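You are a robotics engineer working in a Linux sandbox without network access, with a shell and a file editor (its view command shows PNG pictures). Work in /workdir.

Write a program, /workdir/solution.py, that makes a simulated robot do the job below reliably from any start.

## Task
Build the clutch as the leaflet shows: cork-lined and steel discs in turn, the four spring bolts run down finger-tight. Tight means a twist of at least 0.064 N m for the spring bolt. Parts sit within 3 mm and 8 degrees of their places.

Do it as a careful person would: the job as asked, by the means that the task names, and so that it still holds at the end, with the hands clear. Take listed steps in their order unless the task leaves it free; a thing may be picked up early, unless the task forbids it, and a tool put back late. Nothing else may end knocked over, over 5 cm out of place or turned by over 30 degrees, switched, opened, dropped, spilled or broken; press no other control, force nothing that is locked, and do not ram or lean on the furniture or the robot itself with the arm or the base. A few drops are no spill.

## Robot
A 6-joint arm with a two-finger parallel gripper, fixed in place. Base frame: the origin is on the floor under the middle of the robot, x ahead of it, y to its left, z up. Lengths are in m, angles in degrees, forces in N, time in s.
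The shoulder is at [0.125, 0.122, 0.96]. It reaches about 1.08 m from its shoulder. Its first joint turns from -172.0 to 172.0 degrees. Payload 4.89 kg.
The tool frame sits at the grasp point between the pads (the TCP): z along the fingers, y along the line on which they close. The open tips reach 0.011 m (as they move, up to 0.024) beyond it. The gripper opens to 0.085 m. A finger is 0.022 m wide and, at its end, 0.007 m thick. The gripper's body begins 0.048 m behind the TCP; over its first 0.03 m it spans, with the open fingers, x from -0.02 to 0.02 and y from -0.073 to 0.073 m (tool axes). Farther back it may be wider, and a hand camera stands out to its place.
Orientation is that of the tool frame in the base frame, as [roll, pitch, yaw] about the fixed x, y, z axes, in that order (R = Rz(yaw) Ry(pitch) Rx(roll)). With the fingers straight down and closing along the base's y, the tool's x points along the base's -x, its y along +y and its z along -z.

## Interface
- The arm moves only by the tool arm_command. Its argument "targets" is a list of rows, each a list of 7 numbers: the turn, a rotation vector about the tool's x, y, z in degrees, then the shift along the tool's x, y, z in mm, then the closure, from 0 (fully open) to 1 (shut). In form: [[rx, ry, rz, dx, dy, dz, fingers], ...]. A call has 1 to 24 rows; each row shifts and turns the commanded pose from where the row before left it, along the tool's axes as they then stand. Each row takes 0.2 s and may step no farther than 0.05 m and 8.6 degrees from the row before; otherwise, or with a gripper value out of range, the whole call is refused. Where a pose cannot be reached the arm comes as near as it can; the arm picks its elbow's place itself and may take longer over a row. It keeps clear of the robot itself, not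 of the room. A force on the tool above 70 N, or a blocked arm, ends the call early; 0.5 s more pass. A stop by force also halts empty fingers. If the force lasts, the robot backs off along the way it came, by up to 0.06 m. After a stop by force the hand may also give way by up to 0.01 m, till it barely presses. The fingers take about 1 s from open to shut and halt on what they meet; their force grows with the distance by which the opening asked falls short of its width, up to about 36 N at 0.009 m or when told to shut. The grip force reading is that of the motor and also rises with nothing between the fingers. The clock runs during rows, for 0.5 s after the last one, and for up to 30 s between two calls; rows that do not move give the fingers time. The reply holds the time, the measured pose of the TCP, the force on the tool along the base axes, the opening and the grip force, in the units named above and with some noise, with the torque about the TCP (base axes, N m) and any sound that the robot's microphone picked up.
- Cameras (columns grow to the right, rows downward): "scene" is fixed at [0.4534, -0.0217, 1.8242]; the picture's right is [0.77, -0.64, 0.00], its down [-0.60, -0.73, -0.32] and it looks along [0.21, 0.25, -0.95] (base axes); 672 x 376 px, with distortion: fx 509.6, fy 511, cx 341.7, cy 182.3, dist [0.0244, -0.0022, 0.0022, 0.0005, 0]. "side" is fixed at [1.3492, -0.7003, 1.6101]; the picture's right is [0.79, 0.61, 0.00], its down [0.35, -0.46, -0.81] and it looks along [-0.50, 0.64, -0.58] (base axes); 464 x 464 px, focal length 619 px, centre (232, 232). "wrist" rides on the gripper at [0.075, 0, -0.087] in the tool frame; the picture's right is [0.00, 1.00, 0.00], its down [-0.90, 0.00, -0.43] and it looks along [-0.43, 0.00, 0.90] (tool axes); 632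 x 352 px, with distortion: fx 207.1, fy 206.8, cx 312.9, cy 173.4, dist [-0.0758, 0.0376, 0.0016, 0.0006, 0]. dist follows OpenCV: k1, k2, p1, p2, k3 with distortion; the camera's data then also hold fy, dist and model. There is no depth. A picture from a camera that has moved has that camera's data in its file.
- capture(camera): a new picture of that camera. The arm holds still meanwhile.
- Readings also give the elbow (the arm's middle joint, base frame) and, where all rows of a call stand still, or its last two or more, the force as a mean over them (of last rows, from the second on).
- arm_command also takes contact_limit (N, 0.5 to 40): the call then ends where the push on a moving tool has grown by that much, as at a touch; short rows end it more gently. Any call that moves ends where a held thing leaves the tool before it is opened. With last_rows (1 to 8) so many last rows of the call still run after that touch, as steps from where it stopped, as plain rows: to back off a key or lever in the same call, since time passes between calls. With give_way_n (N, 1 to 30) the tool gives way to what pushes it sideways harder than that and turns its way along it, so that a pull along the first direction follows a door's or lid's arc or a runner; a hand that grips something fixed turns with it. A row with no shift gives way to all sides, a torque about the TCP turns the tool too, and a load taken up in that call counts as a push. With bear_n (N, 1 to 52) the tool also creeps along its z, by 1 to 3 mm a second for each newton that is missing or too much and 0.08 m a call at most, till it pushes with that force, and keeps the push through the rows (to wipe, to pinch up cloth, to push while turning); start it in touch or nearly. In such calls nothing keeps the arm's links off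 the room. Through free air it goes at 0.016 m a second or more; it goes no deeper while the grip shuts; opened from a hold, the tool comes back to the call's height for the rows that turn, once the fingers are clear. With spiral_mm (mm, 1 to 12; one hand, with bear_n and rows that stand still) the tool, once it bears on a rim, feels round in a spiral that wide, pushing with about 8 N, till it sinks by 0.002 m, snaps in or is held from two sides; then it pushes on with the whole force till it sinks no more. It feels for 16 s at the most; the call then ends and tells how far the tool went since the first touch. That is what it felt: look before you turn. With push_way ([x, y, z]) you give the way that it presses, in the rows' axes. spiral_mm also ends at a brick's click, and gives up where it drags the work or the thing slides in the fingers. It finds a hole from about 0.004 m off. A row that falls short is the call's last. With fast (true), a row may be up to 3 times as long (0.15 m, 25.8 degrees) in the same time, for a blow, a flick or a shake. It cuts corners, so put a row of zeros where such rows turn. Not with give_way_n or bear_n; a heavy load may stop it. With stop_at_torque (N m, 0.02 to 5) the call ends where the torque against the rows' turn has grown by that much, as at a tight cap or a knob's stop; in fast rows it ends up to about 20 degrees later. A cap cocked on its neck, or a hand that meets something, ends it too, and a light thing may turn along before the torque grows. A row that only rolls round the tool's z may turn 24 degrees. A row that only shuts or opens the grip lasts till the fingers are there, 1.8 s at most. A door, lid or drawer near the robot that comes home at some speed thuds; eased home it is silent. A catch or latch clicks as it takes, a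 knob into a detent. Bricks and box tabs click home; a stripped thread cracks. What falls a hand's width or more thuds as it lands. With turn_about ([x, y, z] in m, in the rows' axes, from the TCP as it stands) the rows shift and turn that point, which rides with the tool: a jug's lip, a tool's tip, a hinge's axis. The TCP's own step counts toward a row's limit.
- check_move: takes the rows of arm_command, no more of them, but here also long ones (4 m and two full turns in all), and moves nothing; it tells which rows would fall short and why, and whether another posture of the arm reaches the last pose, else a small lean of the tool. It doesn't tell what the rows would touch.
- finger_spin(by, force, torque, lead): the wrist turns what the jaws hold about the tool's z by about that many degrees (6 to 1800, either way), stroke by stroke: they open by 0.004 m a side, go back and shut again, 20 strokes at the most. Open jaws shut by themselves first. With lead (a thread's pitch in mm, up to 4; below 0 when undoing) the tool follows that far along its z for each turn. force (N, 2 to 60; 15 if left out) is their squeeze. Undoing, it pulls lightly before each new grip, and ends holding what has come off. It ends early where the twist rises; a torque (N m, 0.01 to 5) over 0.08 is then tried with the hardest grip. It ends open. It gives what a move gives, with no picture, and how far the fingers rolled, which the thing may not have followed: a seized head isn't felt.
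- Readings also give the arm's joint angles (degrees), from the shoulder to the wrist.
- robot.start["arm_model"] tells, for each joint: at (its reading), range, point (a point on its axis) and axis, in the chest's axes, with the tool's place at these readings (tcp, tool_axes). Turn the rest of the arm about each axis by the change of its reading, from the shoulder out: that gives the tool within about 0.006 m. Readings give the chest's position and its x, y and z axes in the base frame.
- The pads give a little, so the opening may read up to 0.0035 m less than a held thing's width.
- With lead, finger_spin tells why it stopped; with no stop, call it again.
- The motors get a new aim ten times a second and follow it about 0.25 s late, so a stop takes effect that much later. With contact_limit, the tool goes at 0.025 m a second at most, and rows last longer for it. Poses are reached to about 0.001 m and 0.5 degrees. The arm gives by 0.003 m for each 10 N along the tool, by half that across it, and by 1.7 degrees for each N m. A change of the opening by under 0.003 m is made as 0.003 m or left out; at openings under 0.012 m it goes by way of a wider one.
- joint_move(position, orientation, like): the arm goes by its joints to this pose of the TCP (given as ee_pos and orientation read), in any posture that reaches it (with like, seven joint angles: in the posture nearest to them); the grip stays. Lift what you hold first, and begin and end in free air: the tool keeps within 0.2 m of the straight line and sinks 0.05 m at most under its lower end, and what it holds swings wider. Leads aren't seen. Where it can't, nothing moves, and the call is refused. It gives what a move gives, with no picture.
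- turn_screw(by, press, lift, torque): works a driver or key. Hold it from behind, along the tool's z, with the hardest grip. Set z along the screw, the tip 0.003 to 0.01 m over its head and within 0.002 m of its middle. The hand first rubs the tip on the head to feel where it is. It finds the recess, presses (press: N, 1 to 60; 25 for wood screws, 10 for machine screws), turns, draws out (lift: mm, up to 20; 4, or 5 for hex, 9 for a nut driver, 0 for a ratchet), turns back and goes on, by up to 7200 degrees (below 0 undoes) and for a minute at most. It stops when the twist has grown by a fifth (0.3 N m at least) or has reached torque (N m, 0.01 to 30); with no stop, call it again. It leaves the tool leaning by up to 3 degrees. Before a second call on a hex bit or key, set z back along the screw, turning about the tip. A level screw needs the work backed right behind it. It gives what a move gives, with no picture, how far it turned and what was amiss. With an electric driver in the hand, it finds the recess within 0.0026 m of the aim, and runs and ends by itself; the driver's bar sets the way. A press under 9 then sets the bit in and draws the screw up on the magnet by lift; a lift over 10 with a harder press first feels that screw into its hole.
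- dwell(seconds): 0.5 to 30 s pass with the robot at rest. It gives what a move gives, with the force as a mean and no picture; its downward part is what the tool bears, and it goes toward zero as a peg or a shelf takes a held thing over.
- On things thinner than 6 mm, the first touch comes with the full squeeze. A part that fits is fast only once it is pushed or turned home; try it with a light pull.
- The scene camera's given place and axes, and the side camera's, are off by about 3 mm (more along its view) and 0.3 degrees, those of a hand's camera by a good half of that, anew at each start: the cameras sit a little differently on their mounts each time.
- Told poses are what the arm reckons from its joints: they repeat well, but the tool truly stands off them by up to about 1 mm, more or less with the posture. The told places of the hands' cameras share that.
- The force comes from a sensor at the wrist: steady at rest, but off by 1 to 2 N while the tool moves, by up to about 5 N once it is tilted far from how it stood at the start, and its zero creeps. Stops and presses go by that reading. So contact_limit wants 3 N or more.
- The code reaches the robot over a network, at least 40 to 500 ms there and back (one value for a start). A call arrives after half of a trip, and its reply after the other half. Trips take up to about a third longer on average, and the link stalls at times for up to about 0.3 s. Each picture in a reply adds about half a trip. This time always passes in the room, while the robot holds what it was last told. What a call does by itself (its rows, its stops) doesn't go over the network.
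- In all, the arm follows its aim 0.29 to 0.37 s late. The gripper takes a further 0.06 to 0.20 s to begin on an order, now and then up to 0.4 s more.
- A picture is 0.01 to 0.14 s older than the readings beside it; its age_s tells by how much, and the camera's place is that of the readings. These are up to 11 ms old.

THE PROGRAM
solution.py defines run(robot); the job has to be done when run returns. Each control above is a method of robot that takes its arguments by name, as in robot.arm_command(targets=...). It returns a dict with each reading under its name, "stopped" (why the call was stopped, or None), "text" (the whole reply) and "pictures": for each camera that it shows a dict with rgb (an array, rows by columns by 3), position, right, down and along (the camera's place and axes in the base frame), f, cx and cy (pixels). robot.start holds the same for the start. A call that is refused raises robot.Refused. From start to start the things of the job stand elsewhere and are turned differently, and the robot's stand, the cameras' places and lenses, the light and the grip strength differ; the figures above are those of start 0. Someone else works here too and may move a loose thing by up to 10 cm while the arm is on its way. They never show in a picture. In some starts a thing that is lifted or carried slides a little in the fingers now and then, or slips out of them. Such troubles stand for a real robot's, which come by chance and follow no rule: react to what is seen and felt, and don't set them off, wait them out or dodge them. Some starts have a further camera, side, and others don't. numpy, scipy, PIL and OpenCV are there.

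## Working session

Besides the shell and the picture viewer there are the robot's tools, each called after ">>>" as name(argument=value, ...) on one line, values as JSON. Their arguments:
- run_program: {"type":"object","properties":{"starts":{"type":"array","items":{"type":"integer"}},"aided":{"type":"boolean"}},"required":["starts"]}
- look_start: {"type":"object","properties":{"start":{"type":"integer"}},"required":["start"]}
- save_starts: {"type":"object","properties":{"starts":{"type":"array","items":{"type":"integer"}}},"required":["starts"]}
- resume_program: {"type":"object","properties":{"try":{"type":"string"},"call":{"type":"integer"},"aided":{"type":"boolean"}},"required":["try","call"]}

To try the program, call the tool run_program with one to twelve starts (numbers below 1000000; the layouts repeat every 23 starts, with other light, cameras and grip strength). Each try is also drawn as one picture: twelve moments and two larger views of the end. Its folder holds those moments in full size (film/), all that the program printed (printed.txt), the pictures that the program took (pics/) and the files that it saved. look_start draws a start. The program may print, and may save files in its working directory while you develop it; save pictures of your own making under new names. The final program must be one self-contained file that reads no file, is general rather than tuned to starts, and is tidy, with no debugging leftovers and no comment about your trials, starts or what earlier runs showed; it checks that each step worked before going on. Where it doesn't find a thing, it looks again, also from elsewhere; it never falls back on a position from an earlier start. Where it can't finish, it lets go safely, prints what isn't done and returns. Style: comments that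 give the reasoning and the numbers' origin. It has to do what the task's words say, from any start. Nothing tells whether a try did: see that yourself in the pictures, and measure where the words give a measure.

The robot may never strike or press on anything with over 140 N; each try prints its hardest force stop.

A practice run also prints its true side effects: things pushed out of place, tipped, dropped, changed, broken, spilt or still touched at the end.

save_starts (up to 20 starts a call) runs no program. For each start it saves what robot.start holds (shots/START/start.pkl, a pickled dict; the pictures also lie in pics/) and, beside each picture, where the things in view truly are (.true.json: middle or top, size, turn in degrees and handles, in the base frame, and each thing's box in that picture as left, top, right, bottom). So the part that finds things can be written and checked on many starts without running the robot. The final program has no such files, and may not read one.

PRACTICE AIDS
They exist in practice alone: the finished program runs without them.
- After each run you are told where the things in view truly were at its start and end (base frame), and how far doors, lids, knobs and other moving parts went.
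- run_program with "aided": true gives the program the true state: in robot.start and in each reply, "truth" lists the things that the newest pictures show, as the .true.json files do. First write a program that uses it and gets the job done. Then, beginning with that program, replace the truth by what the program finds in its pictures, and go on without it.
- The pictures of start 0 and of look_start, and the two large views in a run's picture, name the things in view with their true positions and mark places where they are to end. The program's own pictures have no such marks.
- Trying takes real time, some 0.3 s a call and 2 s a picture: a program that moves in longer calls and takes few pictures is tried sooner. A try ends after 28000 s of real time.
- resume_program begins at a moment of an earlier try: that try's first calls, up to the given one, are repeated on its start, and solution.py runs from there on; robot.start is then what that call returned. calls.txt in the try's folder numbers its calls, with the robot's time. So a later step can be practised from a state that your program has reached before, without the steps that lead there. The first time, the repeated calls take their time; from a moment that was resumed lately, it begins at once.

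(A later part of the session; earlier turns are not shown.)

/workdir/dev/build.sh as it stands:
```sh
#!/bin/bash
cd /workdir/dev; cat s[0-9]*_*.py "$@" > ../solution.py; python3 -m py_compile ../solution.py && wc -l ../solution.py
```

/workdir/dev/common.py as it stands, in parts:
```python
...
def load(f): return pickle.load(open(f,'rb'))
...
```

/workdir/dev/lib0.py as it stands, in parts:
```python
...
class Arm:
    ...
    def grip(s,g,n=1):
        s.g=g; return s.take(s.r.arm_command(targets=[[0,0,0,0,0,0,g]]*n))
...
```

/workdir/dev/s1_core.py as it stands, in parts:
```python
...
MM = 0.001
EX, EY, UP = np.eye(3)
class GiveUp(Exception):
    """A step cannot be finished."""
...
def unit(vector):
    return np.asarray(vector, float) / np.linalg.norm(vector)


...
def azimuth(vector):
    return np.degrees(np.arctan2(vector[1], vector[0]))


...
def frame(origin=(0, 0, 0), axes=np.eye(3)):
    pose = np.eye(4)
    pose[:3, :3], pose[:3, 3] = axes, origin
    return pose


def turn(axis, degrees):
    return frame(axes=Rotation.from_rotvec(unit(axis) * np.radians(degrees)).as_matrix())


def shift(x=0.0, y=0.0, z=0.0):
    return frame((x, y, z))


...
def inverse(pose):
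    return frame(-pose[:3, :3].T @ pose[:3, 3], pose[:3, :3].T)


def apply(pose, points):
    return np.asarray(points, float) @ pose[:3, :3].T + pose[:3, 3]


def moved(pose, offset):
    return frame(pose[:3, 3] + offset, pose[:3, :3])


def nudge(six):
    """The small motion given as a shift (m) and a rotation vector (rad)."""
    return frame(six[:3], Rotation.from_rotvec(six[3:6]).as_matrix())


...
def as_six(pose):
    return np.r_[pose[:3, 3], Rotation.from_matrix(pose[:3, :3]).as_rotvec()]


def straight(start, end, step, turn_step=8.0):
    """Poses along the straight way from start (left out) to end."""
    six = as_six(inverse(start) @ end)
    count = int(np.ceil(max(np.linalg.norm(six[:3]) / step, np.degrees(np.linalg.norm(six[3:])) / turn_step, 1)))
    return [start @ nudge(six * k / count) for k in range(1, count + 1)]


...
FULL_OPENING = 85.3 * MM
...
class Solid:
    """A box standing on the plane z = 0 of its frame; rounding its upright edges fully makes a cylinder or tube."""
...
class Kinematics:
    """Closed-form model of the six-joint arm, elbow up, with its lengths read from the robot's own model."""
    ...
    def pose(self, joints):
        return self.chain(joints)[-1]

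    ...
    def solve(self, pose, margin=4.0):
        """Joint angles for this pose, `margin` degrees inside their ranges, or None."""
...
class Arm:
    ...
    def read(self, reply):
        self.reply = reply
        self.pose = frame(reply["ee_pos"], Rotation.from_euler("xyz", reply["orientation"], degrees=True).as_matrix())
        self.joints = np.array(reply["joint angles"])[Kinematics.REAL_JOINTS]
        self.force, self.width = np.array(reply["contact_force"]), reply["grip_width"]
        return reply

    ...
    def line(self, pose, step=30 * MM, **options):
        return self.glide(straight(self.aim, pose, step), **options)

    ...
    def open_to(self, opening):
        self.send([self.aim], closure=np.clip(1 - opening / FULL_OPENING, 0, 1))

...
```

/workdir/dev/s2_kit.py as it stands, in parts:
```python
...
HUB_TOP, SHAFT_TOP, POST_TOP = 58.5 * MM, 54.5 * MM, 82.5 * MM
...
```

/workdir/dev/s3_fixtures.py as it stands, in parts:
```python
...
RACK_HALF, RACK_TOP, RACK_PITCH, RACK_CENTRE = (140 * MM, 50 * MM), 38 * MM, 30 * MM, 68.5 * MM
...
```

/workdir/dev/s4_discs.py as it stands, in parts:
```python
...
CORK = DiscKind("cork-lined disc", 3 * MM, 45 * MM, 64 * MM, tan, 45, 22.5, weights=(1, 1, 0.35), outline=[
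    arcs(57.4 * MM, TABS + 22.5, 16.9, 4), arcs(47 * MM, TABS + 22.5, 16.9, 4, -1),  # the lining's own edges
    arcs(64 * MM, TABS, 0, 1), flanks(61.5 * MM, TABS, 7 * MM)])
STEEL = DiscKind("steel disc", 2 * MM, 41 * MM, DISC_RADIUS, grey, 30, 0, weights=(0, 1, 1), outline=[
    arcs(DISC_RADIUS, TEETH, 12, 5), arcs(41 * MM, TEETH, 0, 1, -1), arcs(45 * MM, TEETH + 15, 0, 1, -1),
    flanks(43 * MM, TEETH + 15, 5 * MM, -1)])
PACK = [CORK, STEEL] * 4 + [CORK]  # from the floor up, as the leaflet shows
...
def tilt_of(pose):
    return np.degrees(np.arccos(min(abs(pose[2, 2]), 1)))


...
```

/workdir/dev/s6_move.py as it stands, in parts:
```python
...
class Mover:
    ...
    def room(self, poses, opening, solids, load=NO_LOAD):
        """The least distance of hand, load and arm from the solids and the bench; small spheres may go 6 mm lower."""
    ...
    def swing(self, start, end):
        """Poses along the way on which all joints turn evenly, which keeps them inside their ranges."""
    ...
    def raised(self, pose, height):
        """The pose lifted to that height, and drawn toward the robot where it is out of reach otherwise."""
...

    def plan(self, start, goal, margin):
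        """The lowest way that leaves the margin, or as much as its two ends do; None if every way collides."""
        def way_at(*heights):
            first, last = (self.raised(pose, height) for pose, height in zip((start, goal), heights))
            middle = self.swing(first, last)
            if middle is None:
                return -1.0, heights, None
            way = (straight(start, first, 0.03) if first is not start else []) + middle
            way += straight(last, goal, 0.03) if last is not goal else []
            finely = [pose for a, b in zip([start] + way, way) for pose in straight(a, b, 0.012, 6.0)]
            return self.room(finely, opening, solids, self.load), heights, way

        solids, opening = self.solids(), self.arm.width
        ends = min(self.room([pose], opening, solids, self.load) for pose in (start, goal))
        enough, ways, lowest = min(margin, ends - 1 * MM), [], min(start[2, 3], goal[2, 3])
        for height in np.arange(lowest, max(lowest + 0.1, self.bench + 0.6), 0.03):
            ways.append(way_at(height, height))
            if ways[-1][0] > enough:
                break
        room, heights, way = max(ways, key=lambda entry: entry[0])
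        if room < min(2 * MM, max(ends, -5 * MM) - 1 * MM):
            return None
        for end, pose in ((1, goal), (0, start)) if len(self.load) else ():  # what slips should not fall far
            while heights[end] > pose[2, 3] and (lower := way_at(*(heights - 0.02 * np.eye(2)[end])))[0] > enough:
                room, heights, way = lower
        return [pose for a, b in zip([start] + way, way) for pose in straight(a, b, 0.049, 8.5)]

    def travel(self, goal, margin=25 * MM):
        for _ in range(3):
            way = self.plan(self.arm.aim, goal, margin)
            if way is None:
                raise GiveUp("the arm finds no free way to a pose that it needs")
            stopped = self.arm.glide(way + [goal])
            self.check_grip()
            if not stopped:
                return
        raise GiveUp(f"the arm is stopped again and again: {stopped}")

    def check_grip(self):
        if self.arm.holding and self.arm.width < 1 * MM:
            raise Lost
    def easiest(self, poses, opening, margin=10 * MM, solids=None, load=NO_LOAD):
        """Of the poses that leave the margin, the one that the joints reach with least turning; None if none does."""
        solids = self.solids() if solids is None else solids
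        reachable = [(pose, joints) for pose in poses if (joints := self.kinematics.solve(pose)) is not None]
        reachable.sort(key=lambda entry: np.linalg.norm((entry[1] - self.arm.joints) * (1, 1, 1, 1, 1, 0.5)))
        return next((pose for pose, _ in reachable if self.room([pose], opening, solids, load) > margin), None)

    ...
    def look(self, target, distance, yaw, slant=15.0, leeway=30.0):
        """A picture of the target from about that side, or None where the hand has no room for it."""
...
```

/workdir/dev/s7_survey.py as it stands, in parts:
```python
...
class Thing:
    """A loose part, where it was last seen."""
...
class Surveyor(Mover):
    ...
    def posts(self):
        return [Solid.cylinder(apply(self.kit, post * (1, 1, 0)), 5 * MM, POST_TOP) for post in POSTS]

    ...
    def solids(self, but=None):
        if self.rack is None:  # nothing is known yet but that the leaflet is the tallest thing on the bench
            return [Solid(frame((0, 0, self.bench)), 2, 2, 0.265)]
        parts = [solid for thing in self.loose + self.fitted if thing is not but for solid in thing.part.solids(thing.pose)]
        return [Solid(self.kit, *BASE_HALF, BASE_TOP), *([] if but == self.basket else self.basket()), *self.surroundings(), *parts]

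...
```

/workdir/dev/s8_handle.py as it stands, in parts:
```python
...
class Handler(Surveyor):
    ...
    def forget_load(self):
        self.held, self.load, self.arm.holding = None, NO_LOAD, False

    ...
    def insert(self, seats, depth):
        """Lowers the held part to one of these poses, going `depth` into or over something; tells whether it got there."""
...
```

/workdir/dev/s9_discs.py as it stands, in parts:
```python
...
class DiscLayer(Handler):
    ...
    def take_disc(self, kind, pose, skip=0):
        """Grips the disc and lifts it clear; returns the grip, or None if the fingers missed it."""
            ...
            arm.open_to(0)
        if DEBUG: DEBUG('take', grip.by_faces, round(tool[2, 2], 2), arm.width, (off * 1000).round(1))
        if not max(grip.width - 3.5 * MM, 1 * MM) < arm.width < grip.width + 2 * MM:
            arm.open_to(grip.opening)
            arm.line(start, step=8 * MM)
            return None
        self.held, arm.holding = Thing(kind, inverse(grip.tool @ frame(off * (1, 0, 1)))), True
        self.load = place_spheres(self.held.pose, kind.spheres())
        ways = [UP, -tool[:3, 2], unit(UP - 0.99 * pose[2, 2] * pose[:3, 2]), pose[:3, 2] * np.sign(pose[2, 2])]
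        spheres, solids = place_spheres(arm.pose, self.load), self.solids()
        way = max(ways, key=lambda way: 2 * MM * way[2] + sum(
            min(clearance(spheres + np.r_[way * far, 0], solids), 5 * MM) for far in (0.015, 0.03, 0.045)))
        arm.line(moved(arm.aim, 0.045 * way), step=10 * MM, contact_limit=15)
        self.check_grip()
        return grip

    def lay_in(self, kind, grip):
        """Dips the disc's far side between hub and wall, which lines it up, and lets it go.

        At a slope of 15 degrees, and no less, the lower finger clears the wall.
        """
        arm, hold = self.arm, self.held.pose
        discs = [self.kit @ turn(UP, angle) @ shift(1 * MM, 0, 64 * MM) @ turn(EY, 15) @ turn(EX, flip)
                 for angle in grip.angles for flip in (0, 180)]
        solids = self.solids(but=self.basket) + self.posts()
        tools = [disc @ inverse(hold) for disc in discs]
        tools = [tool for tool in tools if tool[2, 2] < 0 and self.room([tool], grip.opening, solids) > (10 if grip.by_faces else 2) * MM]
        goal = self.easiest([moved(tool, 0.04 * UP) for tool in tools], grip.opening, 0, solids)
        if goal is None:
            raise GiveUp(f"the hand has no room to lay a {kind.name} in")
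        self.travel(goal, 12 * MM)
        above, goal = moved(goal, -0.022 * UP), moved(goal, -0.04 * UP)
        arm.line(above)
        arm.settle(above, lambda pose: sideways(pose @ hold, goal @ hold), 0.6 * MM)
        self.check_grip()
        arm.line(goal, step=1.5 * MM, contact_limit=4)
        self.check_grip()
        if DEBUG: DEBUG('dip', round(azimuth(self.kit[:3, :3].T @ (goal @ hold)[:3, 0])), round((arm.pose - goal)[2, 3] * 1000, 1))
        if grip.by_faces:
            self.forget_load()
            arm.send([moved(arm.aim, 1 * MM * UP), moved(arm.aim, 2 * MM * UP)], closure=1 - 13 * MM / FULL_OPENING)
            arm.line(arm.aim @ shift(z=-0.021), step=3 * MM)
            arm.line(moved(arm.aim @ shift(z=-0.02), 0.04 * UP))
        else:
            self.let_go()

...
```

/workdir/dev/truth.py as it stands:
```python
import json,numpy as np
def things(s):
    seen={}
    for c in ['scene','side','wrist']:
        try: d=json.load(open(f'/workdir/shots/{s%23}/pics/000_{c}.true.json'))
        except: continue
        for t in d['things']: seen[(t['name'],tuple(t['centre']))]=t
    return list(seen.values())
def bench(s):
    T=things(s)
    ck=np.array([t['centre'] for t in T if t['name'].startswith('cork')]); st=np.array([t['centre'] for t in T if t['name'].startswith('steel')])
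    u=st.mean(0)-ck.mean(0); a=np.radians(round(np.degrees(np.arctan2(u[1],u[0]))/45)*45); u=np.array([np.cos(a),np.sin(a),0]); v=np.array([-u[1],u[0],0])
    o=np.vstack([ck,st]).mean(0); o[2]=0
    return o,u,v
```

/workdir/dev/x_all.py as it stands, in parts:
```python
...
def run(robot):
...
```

```bash
cd /workdir/dev; ls ../shots | head -30 | tr '\n' ' '; cat > dry.py <<'E'
from common import *
import common
G=common.__dict__
class Dry:
    """kinematic stand-in: follows rows exactly, grips what it is told to"""
    Refused=RuntimeError
    def __init__(s,start,pose):
        s.start=dict(start); s.K=Kinematics(start); s.pose=pose; s.w=.0853; s.grip=0; s.t=0; s.n=0; s.trace=[]; s.start.update(s.reply())
    def reply(s):
        j=s.K.solve(s.pose,margin=-3)
        if j is None: print('UNREACHABLE'); j=s.j
        s.j=j
        return dict(ee_pos=s.pose[:3,3],orientation=Rotation.from_matrix(s.pose[:3,:3]).as_euler('xyz',degrees=True),contact_force=[0,0,0],grip_width=s.w,stopped=None,time=s.t,**{'joint angles':np.insert(j,2,0)})
    def arm_command(s,targets,**k):
        for r in targets:
            assert np.linalg.norm(r[3:6])<50.01 and np.linalg.norm(r[:3])<8.61,r
            s.pose=s.pose@nudge(np.r_[np.array(r[3:6])*MM,np.radians(r[:3])]); s.w=max(.0853*(1-r[6]),s.grip); s.t+=.2; s.trace.append(s.pose)
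        s.t+=.5; return s.reply()
def dry(run,n,cls=None):
    S=load(glob.glob(f'/workdir/runs/{run}/state{n}.pkl')[0]); st=load(f"/workdir/shots/{int(run.split('start')[1])%23}/start.pkl")
    R=Dry(st,S['aim']); m=(cls or Fitter)(R); m.top=Solid(*S.pop('top')); m.wanted={G[k]:c for k,c in S.pop('wanted').items()}
    for k in ('loose','fitted'): setattr(m,k,[Thing(G[p],q,r) for p,q,r in S.pop(k)])
    for k in ('closure','aim'): S.pop(k)
    m.__dict__.update(S); m.capture=lambda *a,**k:None
    return R,m
E
python3 - <<'E'
s=open('s9_discs.py').read()
old=s[s.index("        solids = self.solids(but=self.basket) + self.posts()\n"):s.index("        above, goal = moved(goal, -0.022 * UP)")]
new='''        solids, tools = self.solids(but=self.basket), [disc @ inverse(hold) for disc in discs]
        tools = [moved(tool, 0.04 * UP) for tool in tools if tool[2, 2] < 0 and self.room([tool], grip.opening, solids) > 8 * MM
                 and self.room([tool], grip.opening, self.posts()) > 1 * MM]
        goal = self.easiest(tools, grip.opening, 0, solids, planned=12 * MM)
        if goal is None:
            raise GiveUp(f"the hand has no room to lay a {kind.name} in")
        self.travel(goal, 12 * MM)
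'''
open('s9_discs.py','w').write(s.replace(old,new.replace(", planned=12 * MM","")))
E
cat > t_dry.py <<'E'
from dry import *
def test(run):
    R,m=dry(run,0); out=[]
    for i,kind in enumerate(PACK):
        slot=(min if kind is CORK else max)(s for s in m.racked if (s>0)==(kind is STEEL)); m.racked.remove(slot)
        P=m.rack@shift(slot*RACK_PITCH,0,RACK_CENTRE)@turn(EY,-90)@turn(UP,kind.plain[0]); R.grip=kind.thickness
        g=m.take_disc(kind,P); t=R.t; k=len(R.trace); hold=m.held.pose; j0=m.arm.joints
        try: m.lay_in(kind,g)
        except GiveUp as e: out.append(str(e)[:12]); m.forget_load(); m.arm.line(moved(m.arm.aim,.1*UP)); continue
        tr=np.array([apply(inverse(m.kit),(p@hold)[:3,3]) for p in R.trace[k:-14]])*1000
        out.append((round(R.t-t,1),int(tr[:,2].max()),int(tr[:,1].min()),int(tr[:,1].max()))); R.grip=0
        m.arm.open_to(FULL_OPENING); m.look(apply(m.kit,(0,0,HUB_TOP)),.16,azimuth(-m.kit[:3,1]),0)
    print(run,out)
for r in sys.argv[1:]: test(r)
E
time python3 t_dry.py 034_start0 034_start5 034_start9 034_start11
```

```text
0 1 10 11 12 13 14 15 16 17 18 19 2 20 21 22 3 4 5 6 7 8 9 034_start0 [(14.1, 264, -18, 46), (13.7, 283, -24, 5), (13.9, 284, -19, 36), (13.5, 263, -23, 6), (13.9, 283, -19, 33), (11.8, 173, -23, 7), (13.7, 283, -19, 30), (11.8, 174, -22, 9), (12.0, 194, -19, 27)]
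034_start5 [(14.1, 284, -31, 0), (12.6, 243, -47, 0), (13.7, 283, -38, 0), (11.2, 153, -47, 0), (12.8, 263, -40, 0), (11.4, 154, -46, 0), (12.8, 264, -42, 0), (11.2, 154, -45, 0), (11.6, 174, -43, 0)]
034_start9 [(14.1, 284, -31, 0), (12.4, 244, -50, 0), (13.5, 283, -38, 0), (11.4, 154, -49, 0), (13.5, 263, -40, 0), (11.4, 154, -48, 0), (12.2, 232, -55, 0), (11.4, 154, -47, 0), (11.4, 154, -60, 0)]
034_start11 [(14.1, 264, -20, 53), (13.3, 283, -23, 5), (13.3, 263, -27, 0), (11.8, 232, -20, 15), (12.6, 244, -30, 0), (11.8, 173, -22, 8), (12.2, 232, -53, 0), (11.8, 173, -21, 9), (11.6, 173, -61, 0)]
real	0m37.831s
user	0m37.423s
sys	0m0.469s
```

```bash
cd /workdir/dev; cat > t_dry2.py <<'E'
from dry import *
R,m=dry(sys.argv[1],0); kind=CORK; slot=-4; m.racked.remove(slot)
P=m.rack@shift(slot*RACK_PITCH,0,RACK_CENTRE)@turn(EY,-90)@turn(UP,kind.plain[0]); R.grip=kind.thickness
g=m.take_disc(kind,P); k=len(R.trace); hold=m.held.pose; m.lay_in(kind,g)
for p in R.trace[k-1:-24:3]: print((apply(inverse(m.kit),(p@hold)[:3,3])*1000).round(),round(tilt_of(p@hold)),(m.kit[:3,:3].T@p[:3,2]).round(1),m.kinematics.solve(p,0).round())
print(m.kinematics.limits.T, apply(inverse(m.kit),m.kinematics.shoulder))
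E
python3 t_dry2.py 034_start5
```

```text
[-434.  -17.   68.] 90 [-0. -0. -1.] [ 54.  35.  82. 117.  90.   9.]
[-434.  -17.  151.] 90 [-0. -0. -1.] [ 54.  31.  76. 107.  90.   9.]
[-434.  -17.  233.] 90 [-0. -0. -1.] [54. 29. 67. 96. 90.  9.]
[-344.  -28.  207.] 74 [-0.3 -0.2 -0.9] [39. 32. 64. 82. 76. -9.]
[-265.  -31.  213.] 55 [-0.6 -0.2 -0.8] [ 26.  36.  62.  69.  62. -26.]
[-182.  -20.  238.] 37 [-0.8 -0.1 -0.6] [ 13.  39.  60.  57.  50. -41.]
[-77.  -4. 268.] 22 [-0.9  0.2 -0.4] [  2.  42.  58.  46.  38. -55.]
[ -1.   0. 258.] 15 [-0.9  0.4 -0.3] [ -5.  44.  59.  43.  31. -64.]
[ -1.   0. 181.] 15 [-0.9  0.4 -0.3] [ -5.  48.  64.  52.  31. -64.]
[ -1.   0. 104.] 15 [-0.9  0.4 -0.3] [ -5.  53.  67.  60.  31. -64.]
[[-170.  -95.    2.  -66. -170. -175.]
 [ 170.  112.  164.  273.  170.  175.]] [-0.1979 -0.6829  0.2094]
```

```bash
cd /workdir/dev; python3 - <<'E'
s=open('s6_move.py').read()
old=s[s.index("    def plan(self, start, goal, margin):"):s.index("    def travel(self")]
new='''    def plan(self, start, goal, margin):
        """The lowest way that leaves the margin, or as much as its two ends do; None if every way collides."""
        def through(poses, step, turn_step):
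            poses = [start] + [pose for pose in poses if pose is not start and pose is not goal] + [goal]
            return [pose for a, b in zip(poses, poses[1:]) for pose in straight(a, b, step, turn_step)]

        def room_along(poses):
            return self.room(through(poses, 0.012, 6.0), opening, solids, self.load)

        solids, opening = self.solids(), self.arm.width
        ends = min(self.room([pose], opening, solids, self.load) for pose in (start, goal))
        enough, ways, lowest = min(margin, ends - 1 * MM), [(-1.0, None)], min(start[2, 3], goal[2, 3])
        for height in np.arange(lowest, max(lowest + 0.1, self.bench + 0.6), 0.03):
            first, last = (self.raised(pose, height) for pose in (start, goal))
            middle = self.swing(first, last)
            ways += [] if middle is None else [(room_along([first] + middle), [first] + middle)]
            if ways[-1][0] > enough:
                break
        room, way = max(ways, key=lambda entry: entry[0])
        if room < min(2 * MM, max(ends, -5 * MM) - 1 * MM):
            return None
        if len(self.load):  # what slips should not fall far
            low = self.sagged(way, lowest, solids, margin + 4 * MM)
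            way = low if room_along(low) > min(room, enough) - 1 * MM else way
        return through(way, 0.049, 8.5)

    def sagged(self, way, lowest, solids, margin):
        """The way let down till it just clears the solids, and any small part that someone may have moved."""
        solids, drops = solids + [Solid(frame((0, 0, self.bench)), 2, 2, 0.025)], []
        fine = way[:1] + [pose for a, b in zip(way, way[1:]) for pose in (a @ nudge(as_six(inverse(a) @ b) / 2), b)]
        for pose in fine:
            drop, most = 0.0, pose[2, 3] - lowest
            while drop < most and (spare := self.room([moved(pose, -drop * UP)], self.arm.width, solids, self.load) - margin) > 4 * MM:
                drop += spare
            drops.append(min(drop, most))
        drops = ndimage.minimum_filter1d(drops, 3, mode="nearest")[::2]
        drops = (drops + 0.04 * np.abs(np.subtract.outer(*[np.arange(len(way))] * 2))).min(axis=1)  # no steeper than 45 degrees
        return [moved(pose, -drop * UP) for pose, drop in zip(way, drops)]

'''
s=s.replace(old,new)
open('s6_move.py','w').write(s)
s=open('s9_discs.py').read()
s=s.replace("""        ways = [UP, -tool[:3, 2], unit(UP - 0.99 * pose[2, 2] * pose[:3, 2]), pose[:3, 2] * np.sign(pose[2, 2])]
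""","""        ways = [unit(UP - 0.99 * pose[2, 2] * pose[:3, 2])]  # up in its own plane, as out of a slot
        ways += [UP, -tool[:3, 2], pose[:3, 2] * np.sign(pose[2, 2])] if tilt_of(pose) < 70 else []
""")
open('s9_discs.py','w').write(s)
E
python3 t_dry2.py 034_start5; time python3 t_dry.py 034_start0 034_start5 034_start9 034_start11
```

```text
[-389.  -17.  114.] 90 [-0. -0. -1.] [ 50.  31.  82. 112.  90.   5.]
[-389.  -17.  216.] 90 [-0. -0. -1.] [50. 27. 72. 99. 90.  5.]
[-313.  -32.  207.] 74 [-0.3 -0.2 -0.9] [ 37.  31.  67.  83.  76. -12.]
[-248.  -36.  205.] 55 [-0.6 -0.2 -0.8] [ 24.  35.  65.  71.  63. -27.]
[-171.  -24.  195.] 37 [-0.8 -0.1 -0.6] [ 12.  39.  65.  63.  50. -42.]
[-73.  -6. 180.] 22 [-0.9  0.2 -0.4] [  1.  45.  65.  57.  38. -56.]
[-20.  -1. 132.] 17 [-0.9  0.3 -0.3] [ -4.  50.  67.  59.  33. -62.]
[ -1.   0. 104.] 15 [-0.9  0.4 -0.3] [ -5.  53.  67.  60.  31. -64.]
[[-170.  -95.    2.  -66. -170. -175.]
 [ 170.  112.  164.  273.  170.  175.]] [-0.1979 -0.6829  0.2094]
034_start0 [(12.0, 213, -19, 39), (11.4, 207, -24, 5), (11.8, 212, -19, 36), (11.6, 205, -24, 6), (12.0, 210, -19, 33), (11.2, 129, -23, 7), (11.8, 210, -19, 30), (11.2, 129, -23, 8), (11.4, 124, -19, 27)]
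034_start5 [(12.2, 215, -36, 0), (11.4, 201, -49, 0), (12.0, 215, -38, 0), (11.2, 133, -48, 0), (11.8, 215, -41, 0), (11.2, 119, -47, 0), (11.6, 213, -43, 0), (11.0, 118, -46, 0), (11.2, 124, -44, 0)]
034_start9 [(12.2, 220, -36, 0), (11.4, 201, -51, 0), (12.0, 215, -38, 0), (11.4, 126, -50, 0), (11.4, 215, -41, 0), (11.2, 119, -50, 0), (11.4, 215, -58, 0), (11.2, 118, -48, 0), (11.2, 135, -61, 0)]
034_start11 [(12.0, 215, -25, 0), (11.4, 206, -23, 5), (12.2, 215, -28, 0), (11.4, 202, -23, 6), (12.0, 214, -30, 0), (11.2, 128, -23, 7), (11.6, 215, -58, 0), (11.4, 122, -22, 9), (11.2, 137, -62, 0)]
real	0m33.526s
user	0m33.313s
sys	0m0.264s
```

```bash
cd /workdir/dev; ./build.sh x_base.py x_all.py; cat > sum.sh <<'E'
#!/bin/bash
# one line per start: how it ended, with the troubles met
for d in /workdir/runs/$1*; do echo "## $(basename $d): $(grep -E '^==' $d/out.txt | tail -1 | cut -c1-30) | $(grep -E '^(END|DONE)' $d/out.txt | cut -c1-150) | lost at: $(awk '/^==/{s=$2} /^LOST/{printf s" "}' $d/out.txt) press $(grep -c '^press ' $d/out.txt) shuffle $(grep -c '^shuffle' $d/out.txt) spiral $(grep -c '^ spiral' $d/out.txt)"; done
E
cat > step.sh <<'E'
#!/bin/bash
# step.sh run_startN from [to]
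awk -v a=$2 -v b=${3:-$2} '/^==/{s=$2} s!="" && s>=a && s<=b' /workdir/runs/$1/out.txt | sed -E 's/stopped in row [0-9]+: //; s/the force on the tool changed by as much as was asked/TOUCH/; s/; the commanded pose (now lies on the row.s line, as far along as the tool got|is now the measured one)//; s/the twist at the wrist rose to the torque asked for/TIGHT/; s/array//g; s/ +/ /g' | cut -c1-${4:-170}
E
chmod +x sum.sh step.sh
```

```text
2057 ../solution.py
```

>>> run_program(starts=[0,11,5], aided=true)

```text
start 0: the program ran to its end; ended at 867 s after 437 calls; force stops 0; side effects: none; picture: runs/035_start0/film.png
truly, at the start (base frame, m): cork-lined disc middle [0.392, 0.463, 0.819], turned 45.0 degrees; steel disc middle [0.499, 0.357, 0.818], turned 135.0 degrees; cork-lined disc middle [0.414, 0.442, 0.819], turned 45.0 degrees; steel disc middle [0.52, 0.336, 0.818], turned 135.0 degrees; cork-lined disc middle [0.435, 0.421, 0.819], turned 45.0 degrees; steel disc middle [0.541, 0.315, 0.818], turned 135.0 degrees; cork-lined disc middle [0.456, 0.4, 0.819], turned 45.0 degrees; steel disc middle [0.562, 0.294, 0.818], turned -45.0 degrees; cork-lined disc middle [0.477, 0.378, 0.819], turned 45.0 degrees; push piece middle [0.927, -0.165, 0.765], turned 24.0 degrees; release bearing middle [0.869, -0.216, 0.754], turned 91.0 degrees; pressure plate middle [0.851, 0.079, 0.76], turned -44.0 degrees; clutch spring middle [0.921, 0.137, 0.763], turned 102.0 degrees; clutch spring middle [0.887, -0.118, 0.763], turned -145.0 degrees; clutch spring middle [0.518, 0.161, 0.763], turned 2.0 degrees; clutch spring middle [0.983, -0.128, 0.763], turned -7.0 degrees
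truly, at the end (base frame, m):

start 11: the program ran to its end; ended at 822 s after 368 calls; force stops 0; side effects: cl disc3 on the floor; picture: runs/035_start11/film.png
truly, at the start (base frame, m): cork-lined disc middle [0.357, 0.499, 0.819], turned 45.0 degrees; steel disc middle [0.463, 0.392, 0.818], turned 135.0 degrees; cork-lined disc middle [0.378, 0.477, 0.819], turned 45.0 degrees; steel disc middle [0.484, 0.371, 0.818], turned 135.0 degrees; cork-lined disc middle [0.4, 0.456, 0.819], turned 45.0 degrees; steel disc middle [0.506, 0.35, 0.818], turned 135.0 degrees; cork-lined disc middle [0.421, 0.435, 0.819], turned 45.0 degrees; steel disc middle [0.527, 0.329, 0.818], turned -45.0 degrees; cork-lined disc middle [0.442, 0.414, 0.819], turned 45.0 degrees; push piece middle [0.737, 0.286, 0.76], turned 159.0 degrees; release bearing middle [0.926, -0.094, 0.754], turned 51.0 degrees; pressure plate middle [0.821, 0.164, 0.76], turned -124.0 degrees; clutch spring middle [0.881, 0.054, 0.763], turned 141.0 degrees; clutch spring middle [1.045, 0.034, 0.763], turned -71.0 degrees; clutch spring middle [0.793, 0.029, 0.763], turned -129.0 degrees; clutch spring middle [0.839, 0.005, 0.763], turned 9.0 degrees
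truly, at the end (base frame, m):

start 5: the program ran to its end; ended at 490 s after 206 calls; force stops 3, the hardest at 612 N; side effects: none; picture: runs/035_start5/film.png
truly, at the start (base frame, m): cork-lined disc middle [0.392, 0.605, 0.819], turned 45.0 degrees; steel disc middle [0.499, 0.498, 0.818], turned 135.0 degrees; cork-lined disc middle [0.414, 0.583, 0.819], turned 45.0 degrees; steel disc middle [0.52, 0.477, 0.818], turned 135.0 degrees; cork-lined disc middle [0.435, 0.562, 0.819], turned 45.0 degrees; steel disc middle [0.541, 0.456, 0.818], turned 135.0 degrees; cork-lined disc middle [0.456, 0.541, 0.819], turned 45.0 degrees; steel disc middle [0.562, 0.435, 0.818], turned -45.0 degrees; cork-lined disc middle [0.477, 0.52, 0.819], turned 45.0 degrees; push piece middle [0.865, 0.275, 0.765], turned -136.0 degrees; release bearing middle [0.73, 0.451, 0.754], turned -164.0 degrees; pressure plate middle [0.824, 0.174, 0.76], turned 135.0 degrees; clutch spring middle [0.864, -0.062, 0.763], turned -16.0 degrees; clutch spring middle [0.581, 0.237, 0.763], turned 117.0 degrees; clutch spring middle [1.048, 0.172, 0.763], turned 56.0 degrees; clutch spring middle [0.664, 0.16, 0.763], turned 75.0 degrees
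truly, at the end (base frame, m):
```

```bash
cd /workdir/dev; ./sum.sh 035
```

```text
## 035_start0: == 16 spring bolt 1 104 858 67 | END GiveUp('the fingers have no room at the spring bolt')  | lost at:  press 2 shuffle 0 spiral 1
## 035_start11: == 5 steel disc 6 of the pack  | END GiveUp('a steel disc has gone astray and is not to be found')  | lost at: 5  press 13 shuffle 0 spiral 0
## 035_start5: == 6 cork-lined disc 7 of the  | END GiveUp('the arm finds no free way to a pose that it needs')  | lost at:  press 3 shuffle 0 spiral 0
```

```bash
cd /workdir/dev; ./step.sh 035_start5 5 6; grep -n "stopped" ../runs/035_start5/calls.log | tail -4 | sed -E 's/elbow.*chest axes[^;]*;//' | cut -c1-520; echo; ./step.sh 035_start0 9 16
```

```text
== 5 steel disc 6 of the pack 45 398 43
rack 2 0.29 [-0.1 -0.3 0.5 0.2 -0. 1.3]
take True -1.0 0.002 [-0.1 0.1 -1.3]
dip 150 0.5
 ring [0.23 0.16 0.11 0. ]
see True [-0.3 -0.2 48.5] 0 -180
 T [-0.7 -0.4 48.5] 0 148
== 6 cork-lined disc 7 of the pack 48 441 45
rack -1 0.35 [ 0.1 0.1 -0.4 0.1 -0. 1.4]
take True -1.0 0.0032 [-0. 0.6 -0.7]
dip -22 0.7
see False
 T [-0. -1.1 45.5] 0 135
END GiveUp('the arm finds no free way to a pose that it needs') 
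154:483.8 s6 arm_command {} rows 1 | time: 483.8; ee_pos: [0.6889, 0.4316, 0.8195]; orientation: [-93.3, 15.4, -145.8]; contact_force: [82.0, 39.9, -100.7]; mean force: [-0.6, -5.27, -6.83]; wrist_torque: [-4.94, 17.97, -13.28]; grip_width: 0.0516; grip_force: 0.0; joint angles: [42.2, 70.5, 0.0, 47.2, 52.6, 172.1, 80.5];  stops so far: 1, the hardest at 508 N; stopped in row 1: the force on the tool passed its limit at 508 N (the readings are from after the stop); the commanded pose is now the measured one
155:487.9 s6 arm_command {} rows 1 | time: 487.9; ee_pos: [0.7537, 0.3839, 0.8043]; orientation: [-109.4, 8.7, -159.0]; contact_force: [7.7, -11.8, -26.1]; mean force: [27.57, -24.11, -9.37]; wrist_torque: [0.28, -0.3, 0.18]; grip_width: 0.0668; grip_force: 0.0; joint angles: [35.4, 69.1, 0.0, 48.1, 87.8, 157.8, 40.5];  stops so far: 2, the hardest at 508 N; stopped in row 1: the force on the tool passed its limit at 94 N (the readings are from after the stop); the commanded pose is now the measured one
156:489.9 s6 arm_command {} rows 18 | time: 489.9; ee_pos: [0.7691, 0.3666, 0.815]; orientation: [-111.9, 6.1, -168.8]; contact_force: [1.2, -1.6, -2.5]; wrist_torque: [-0.13, 0.03, -0.1]; grip_width: 0.0828; grip_force: 0.5; joint angles: [33.0, 75.4, 0.0, 28.9, 64.6, 151.2, 50.1];  stops so far: 3, the hardest at 612 N; stopped in row 4: the force on the tool passed its limit at 612 N (the readings are from after the stop); the commanded pose is now the measured one

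== 9 the push piece 55 512 52
inspect push piece [0.62 0.56 0.48] [431.8 -86.1 15.2] 1.0
take push piece there 0.48 None width 12.0 0.012 err [ 0.4 0.3 -0.8 1.7 1.7 -3.5]
hold [ 0.39 0.4 -1. 0.44 -4.78 5.07 2.54]
insert push piece True [ 0.1 0.5 -0. ] [0.3 0.1 0.4]
sees push piece 0.52 0.5
== 10 the release bearing 62 560 55
inspect release bearing [0.73 0.54 0.56] [ 426.8 -163.6 4.5] 1.0
take release bearing there 0.56 None width 24.0 0.0239 err [-0.2 -0.3 -0.7 3.5 -1.7 0. ]
hold [ 0.48 0.5 -0.75 0.51 -0.11 1.53 -5.66]
insert release bearing True [0. 0.1 2.3] [-0.1 0.4 0.4]
 spiral [-0.6 -1.1 -0.8] [0.7 0.3 0.2]
pressed 0.4 35
sees release bearing 0.49 0.6
== 11 the pressure plate 69 634 57
inspect pressure plate [0.69 0.65 0.61] [205.7 32.1 10. ] 1.0
take pressure plate there 0.63 None width 31.0 0.0321 err [ 0.2 -0.3 0.3 -0. -0. 3. ]
hold [ 0.53 0.53 0. 0.55 1.33 -0.2 -1.24]
insert pressure plate True [0.2 0.3 0.7] [ 0.4 0.3 -0.1]
sees pressure plate 0.48 0.3
== 12 spring 1 76 674 59
inspect spring [0.57 0.57 0.61] [ -88. -144.3 13. ] 1.0
take spring there 0.62 None width 16.6 0.0168 err [-0.1 0.1 -0.4 -0. -1.7 -1.7]
hold [ 0.55 0.57 2. 0.6 -1.11 5.25 -4.85]
insert spring True [0.1 0.1 1. ] [0. 0.2 0.7]
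sees spring 0.58 0.4
== 13 spring 2 83 714 61
inspect spring [0.61 0.59 0.62] [214.9 122.7 13. ] 1.0
take spring there 0.62 None width 16.6 0.0168 err [ 0.2 0.3 -0.4 1.7 -0. -0. ]
hold [ 0.6 0.61 -0.5 0.65 -4.4 6.1 1.06]
insert spring True [0.5 0.2 0.8] [-0.2 -0.2 0.4]
sees spring 0.58 1.0
== 14 spring 3 90 760 63
inspect spring [0.61 0.61 0.61] [445.1 -21.1 13. ] 1.0
take spring there 0.61 None width 16.6 0.0168 err [-0.2 -0.4 -0.2 -0. -0. 0. ]
hold [ 0.55 0.56 1.25 0.59 -0.37 3.64 -4.3 ]
insert spring True [-0.2 -0.3 0.6] [-0.5 0.1 0.4]
sees spring 0.55 0.5
== 15 spring 4 97 810 64
inspect spring [0.68 0.4 0.57] [370.9 -81.3 13. ] 1.0
take spring there 0.59 None width 16.6 0.0168 err [ 0.7 0.4 -0.3 -3.5 -0. -0. ]
hold [ 0.5 0.52 3.75 0.54 0.43 6.22 -8.62]
insert spring True [ 0. -0.9 0.6] [-0.2 0. 0.2]
sees spring 0.56 0.5
== 16 spring bolt 1 104 858 67
inspect spring bolt [0.49 0.46] [274.9 221.8 10. ] -0.32
END GiveUp('the fingers have no room at the spring bolt') 
```

View /workdir/runs/035_start5/film.png

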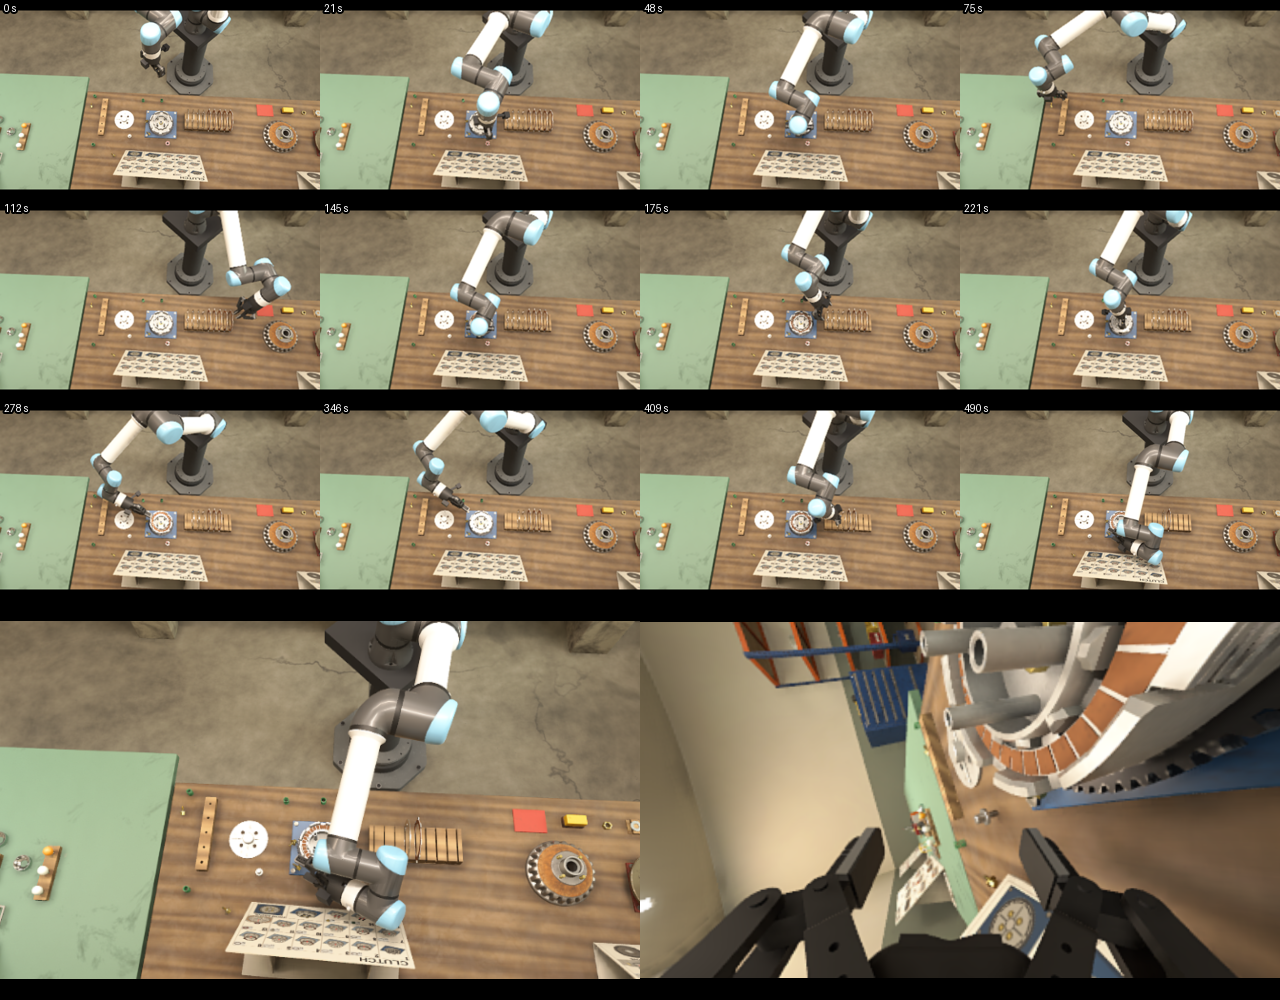

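```bash
cd /workdir/dev; sed -n 143,154p ../runs/035_start5/calls.log | sed -E 's/elbow.*chest axes[^;]*;//; s/time: [0-9.]*; //; s/wrist_torque[^;]*; //; s/grip_force[^;]*; //; s/arm_command //' | cut -c1-420; awk '/joint angles/{match($0,/joint angles: \[[^]]*\]/); split(substr($0,RSTART+15,RLENGTH-16),j,", "); if (j[6]<35 && j[6]>-35) print $1,$2,j[5],j[6],j[7]}' ../runs/035_start5/calls.log | tr '\n' ';' | cut -c1-1500
```

```text
458.0 s6 {} rows 2 | ee_pos: [0.4559, 0.5404, 0.9233]; orientation: [-179.8, -0.1, -134.8]; contact_force: [-0.4, 0.3, -0.1]; grip_width: 0.016; joint angles: [42.3, 28.5, 0.0, 86.9, 115.3, 90.2, -2.9]; elbow: [0.2051, 0.1422, 1.3341]; joints allow a turn about the tool's z of: [170.0, -170.0]; chest position: [0.0, 0.0, 0.9598]; chest axes: [[1.0, 0.0, 0.0], [0.0, 1.0, 0.0], [0.0, 0.0, 1.0]]
459.4 s6 {} rows 2 | ee_pos: [0.4563, 0.5411, 0.923]; orientation: [180.0, -0.1, -134.9]; contact_force: [-0.4, 0.9, 0.1]; grip_width: 0.016; joint angles: [42.2, 28.6, 0.0, 86.8, 115.3, 90.0, -2.8]; elbow: [0.206, 0.1419, 1.3331]; joints allow a turn about the tool's z of: [170.0, -170.0]; chest position: [0.0, 0.0, 0.9598]; chest axes: [[1.0, 0.0, 0.0], [0.0, 1.0, 0.0], [0.0, 0.0, 1.0]]
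461.7 s6 {'contact_limit': 4} rows 6 | ee_pos: [0.4565, 0.5411, 0.8887]; orientation: [180.0, -0.1, -135.0]; contact_force: [-0.5, 0.2, 0.3]; grip_width: 0.016; joint angles: [42.2, 30.7, 0.0, 89.0, 119.7, 90.0, -2.8]; elbow: [0.216, 0.1509, 1.3251]; joints allow a turn about the tool's z of: [170.0, -170.0]; chest position: [0.0, 0.0, 0.9598]; chest axes: [[1.0, 0.0, 0.0], [0.0, 1.0, 0.0], [0.0, 0.0, 1.0]]
463.0 s6 {} rows 1 | ee_pos: [0.4566, 0.5411, 0.8887]; orientation: [180.0, -0.1, -135.0]; contact_force: [-0.6, 0.2, 0.3]; mean force: [-0.64, 0.14, 0.31]; grip_width: 0.0032; joint angles: [42.2, 30.7, 0.0, 89.0, 119.7, 90.0, -2.8]; elbow: [0.216, 0.1509, 1.3251]; joints allow a turn about the tool's z of: [170.0, -170.0]; chest position: [0.0, 0.0, 0.9598]; chest axes: [[1.0, 0.0, 0.0], [0.0, 1.0, 0.0], [0.0, 0.0,
465.8 s6 {'contact_limit': 15} rows 5 | ee_pos: [0.4562, 0.5406, 0.9339]; orientation: [180.0, -0.1, -135.0]; contact_force: [-0.5, 0.3, -0.6]; grip_width: 0.0032; joint angles: [42.2, 27.9, 0.0, 86.1, 114.0, 90.0, -2.8]; elbow: [0.2031, 0.1388, 1.3359]; joints allow a turn about the tool's z of: [170.0, -170.0]; chest position: [0.0, 0.0, 0.9598]; chest axes: [[1.0, 0.0, 0.0], [0.0, 1.0, 0.0], [0.0, 0.0, 1.0]]
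470.6 s6 {} rows 17 | ee_pos: [0.657, 0.404, 0.8727]; orientation: [-105.2, 0.1, -157.5]; contact_force: [0.7, -1.3, -0.1]; grip_width: 0.0032; joint angles: [41.1, 59.8, 0.0, 54.5, 64.8, 156.2, 52.1]; elbow: [0.3329, 0.2472, 1.173]; joints allow a turn about the tool's z of: [120.0, -220.0]; chest position: [0.0, 0.0, 0.9598]; chest axes: [[1.0, 0.0, 0.0], [0.0, 1.0, 0.0], [0.0, 0.0, 1.0]]
471.8 s6 {} rows 1 | ee_pos: [0.657, 0.4042, 0.851]; orientation: [-105.2, 0.1, -157.5]; contact_force: [1.1, 0.1, 0.3]; grip_width: 0.0032; joint angles: [41.1, 61.4, 0.0, 54.8, 66.7, 156.2, 52.1]; elbow: [0.3368, 0.25, 1.1629]; joints allow a turn about the tool's z of: [120.0, -220.0]; chest position: [0.0, 0.0, 0.9598]; chest axes: [[1.0, 0.0, 0.0], [0.0, 1.0, 0.0], [0.0, 0.0, 1.0]]
475.3 s6 {'contact_limit': 4} rows 13 | ee_pos: [0.657, 0.4044, 0.8332]; orientation: [-105.0, 0.1, -157.5]; contact_force: [1.2, -0.5, 1.1]; grip_width: 0.0032; joint angles: [41.1, 62.9, 0.0, 54.7, 67.7, 156.3, 52.5]; elbow: [0.341, 0.254, 1.154]; joints allow a turn about the tool's z of: [120.0, -220.0]; chest position: [0.0, 0.0, 0.9598]; chest axes: [[1.0, 0.0, 0.0], [0.0, 1.0, 0.0], [0.0, 0.0, 1.0]]
477.3 s6 {} rows 2 | ee_pos: [0.6575, 0.4037, 0.8353]; orientation: [-105.0, 0.1, -157.5]; contact_force: [1.6, -0.9, -0.6]; grip_width: 0.0128; joint angles: [41.0, 62.7, 0.0, 54.8, 67.7, 156.3, 52.4]; elbow: [0.3401, 0.253, 1.1549]; joints allow a turn about the tool's z of: [120.0, -220.0]; chest position: [0.0, 0.0, 0.9598]; chest axes: [[1.0, 0.0, 0.0], [0.0, 1.0, 0.0], [0.0, 0.0, 1.0]]
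479.8 s6 {} rows 8 | ee_pos: [0.6497, 0.4226, 0.8408]; orientation: [-105.0, 0.1, -157.5]; contact_force: [1.7, -1.1, 0.4]; grip_width: 0.0128; joint angles: [42.4, 64.0, 0.0, 50.8, 63.1, 155.3, 54.5]; elbow: [0.337, 0.263, 1.1458]; joints allow a turn about the tool's z of: [120.0, -230.0]; chest position: [0.0, 0.0, 0.9598]; chest axes: [[1.0, 0.0, 0.0], [0.0, 1.0, 0.0], [0.0, 0.0, 1.0]]
481.1 s6 {} rows 2 | ee_pos: [0.6415, 0.4401, 0.8856]; orientation: [-105.1, 0.1, -157.4]; contact_force: [1.4, -1.2, -1.0]; grip_width: 0.0128; joint angles: [43.7, 62.7, 0.0, 46.0, 55.5, 154.2, 56.2]; elbow: [0.3279, 0.2662, 1.1553]; joints allow a turn about the tool's z of: [120.0, -230.0]; chest position: [0.0, 0.0, 0.9598]; chest axes: [[1.0, 0.0, 0.0], [0.0, 1.0, 0.0], [0.0, 0.0, 1.0]]
483.8 s6 {} rows 1 | ee_pos: [0.6889, 0.4316, 0.8195]; orientation: [-93.3, 15.4, -145.8]; contact_force: [82.0, 39.9, -100.7]; mean force: [-0.6, -5.27, -6.83]; grip_width: 0.0516; joint angles: [42.2, 70.5, 0.0, 47.2, 52.6, 172.1, 80.5];  stops so far: 1, the hardest at 508 N; stopped in row 1: the force on the tool passed its limit at 508 N (the readings are from after the stop); the commanded pose is now the meas
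128.9 s0 59.6 31.1 -64.1;130.1 s0 61.6 31.1 -64.2;133.4 s0 63.3 31.1 -64.1;134.7 s0 63.1 31.1 -64.2;137.0 s0 60.4 32.3 -65.4;138.4 s0 54.3 33.5 -66.4;140.5 s0 54.1 33.5 -66.5;198.9 s1 71.5 26.4 -56.8;200.0 s1 73.7 26.3 -56.8;201.3 s1 73.4 26.2 -57.3;204.7 s1 75.2 26.2 -57.3;206.0 s1 75.0 26.2 -57.3;208.5 s1 71.9 27.5 -59.2;209.9 s1 65.2 28.7 -60.7;212.0 s1 65.0 28.7 -60.9;268.8 s2 59.1 31.4 -64.4;269.9 s2 61.1 31.5 -64.5;273.2 s2 62.7 31.4 -64.4;275.2 s2 62.6 31.4 -64.3;277.8 s2 59.9 32.6 -65.6;279.2 s2 54.1 33.7 -66.4;281.4 s2 54.1 33.7 -66.4;336.6 s3 72.4 26.4 -56.6;337.7 s3 74.5 26.4 -56.7;341.2 s3 76.2 26.4 -56.6;342.6 s3 76.1 26.4 -56.6;344.9 s3 72.9 27.6 -58.5;346.2 s3 66.1 28.6 -60.3;348.4 s3 65.8 28.6 -60.5;381.0 s4 59.7 31.4 -63.9;382.1 s4 61.7 31.4 -64.0;385.6 s4 63.4 31.4 -63.9;387.6 s4 63.2 31.4 -63.9;390.0 s4 60.6 32.7 -65.2;391.3 s4 54.4 33.8 -66.1;393.4 s4 54.2 33.8 -66.2;424.7 s5 71.4 26.3 -57.1;425.9 s5 73.7 26.3 -57.2;429.2 s5 75.4 26.3 -57.1;430.5 s5 75.2 26.3 -57.1;432.9 s5 72.1 27.6 -59.0;434.2 s5 65.4 28.8 -60.6;436.3 s5 65.2 28.8 -60.7;
```

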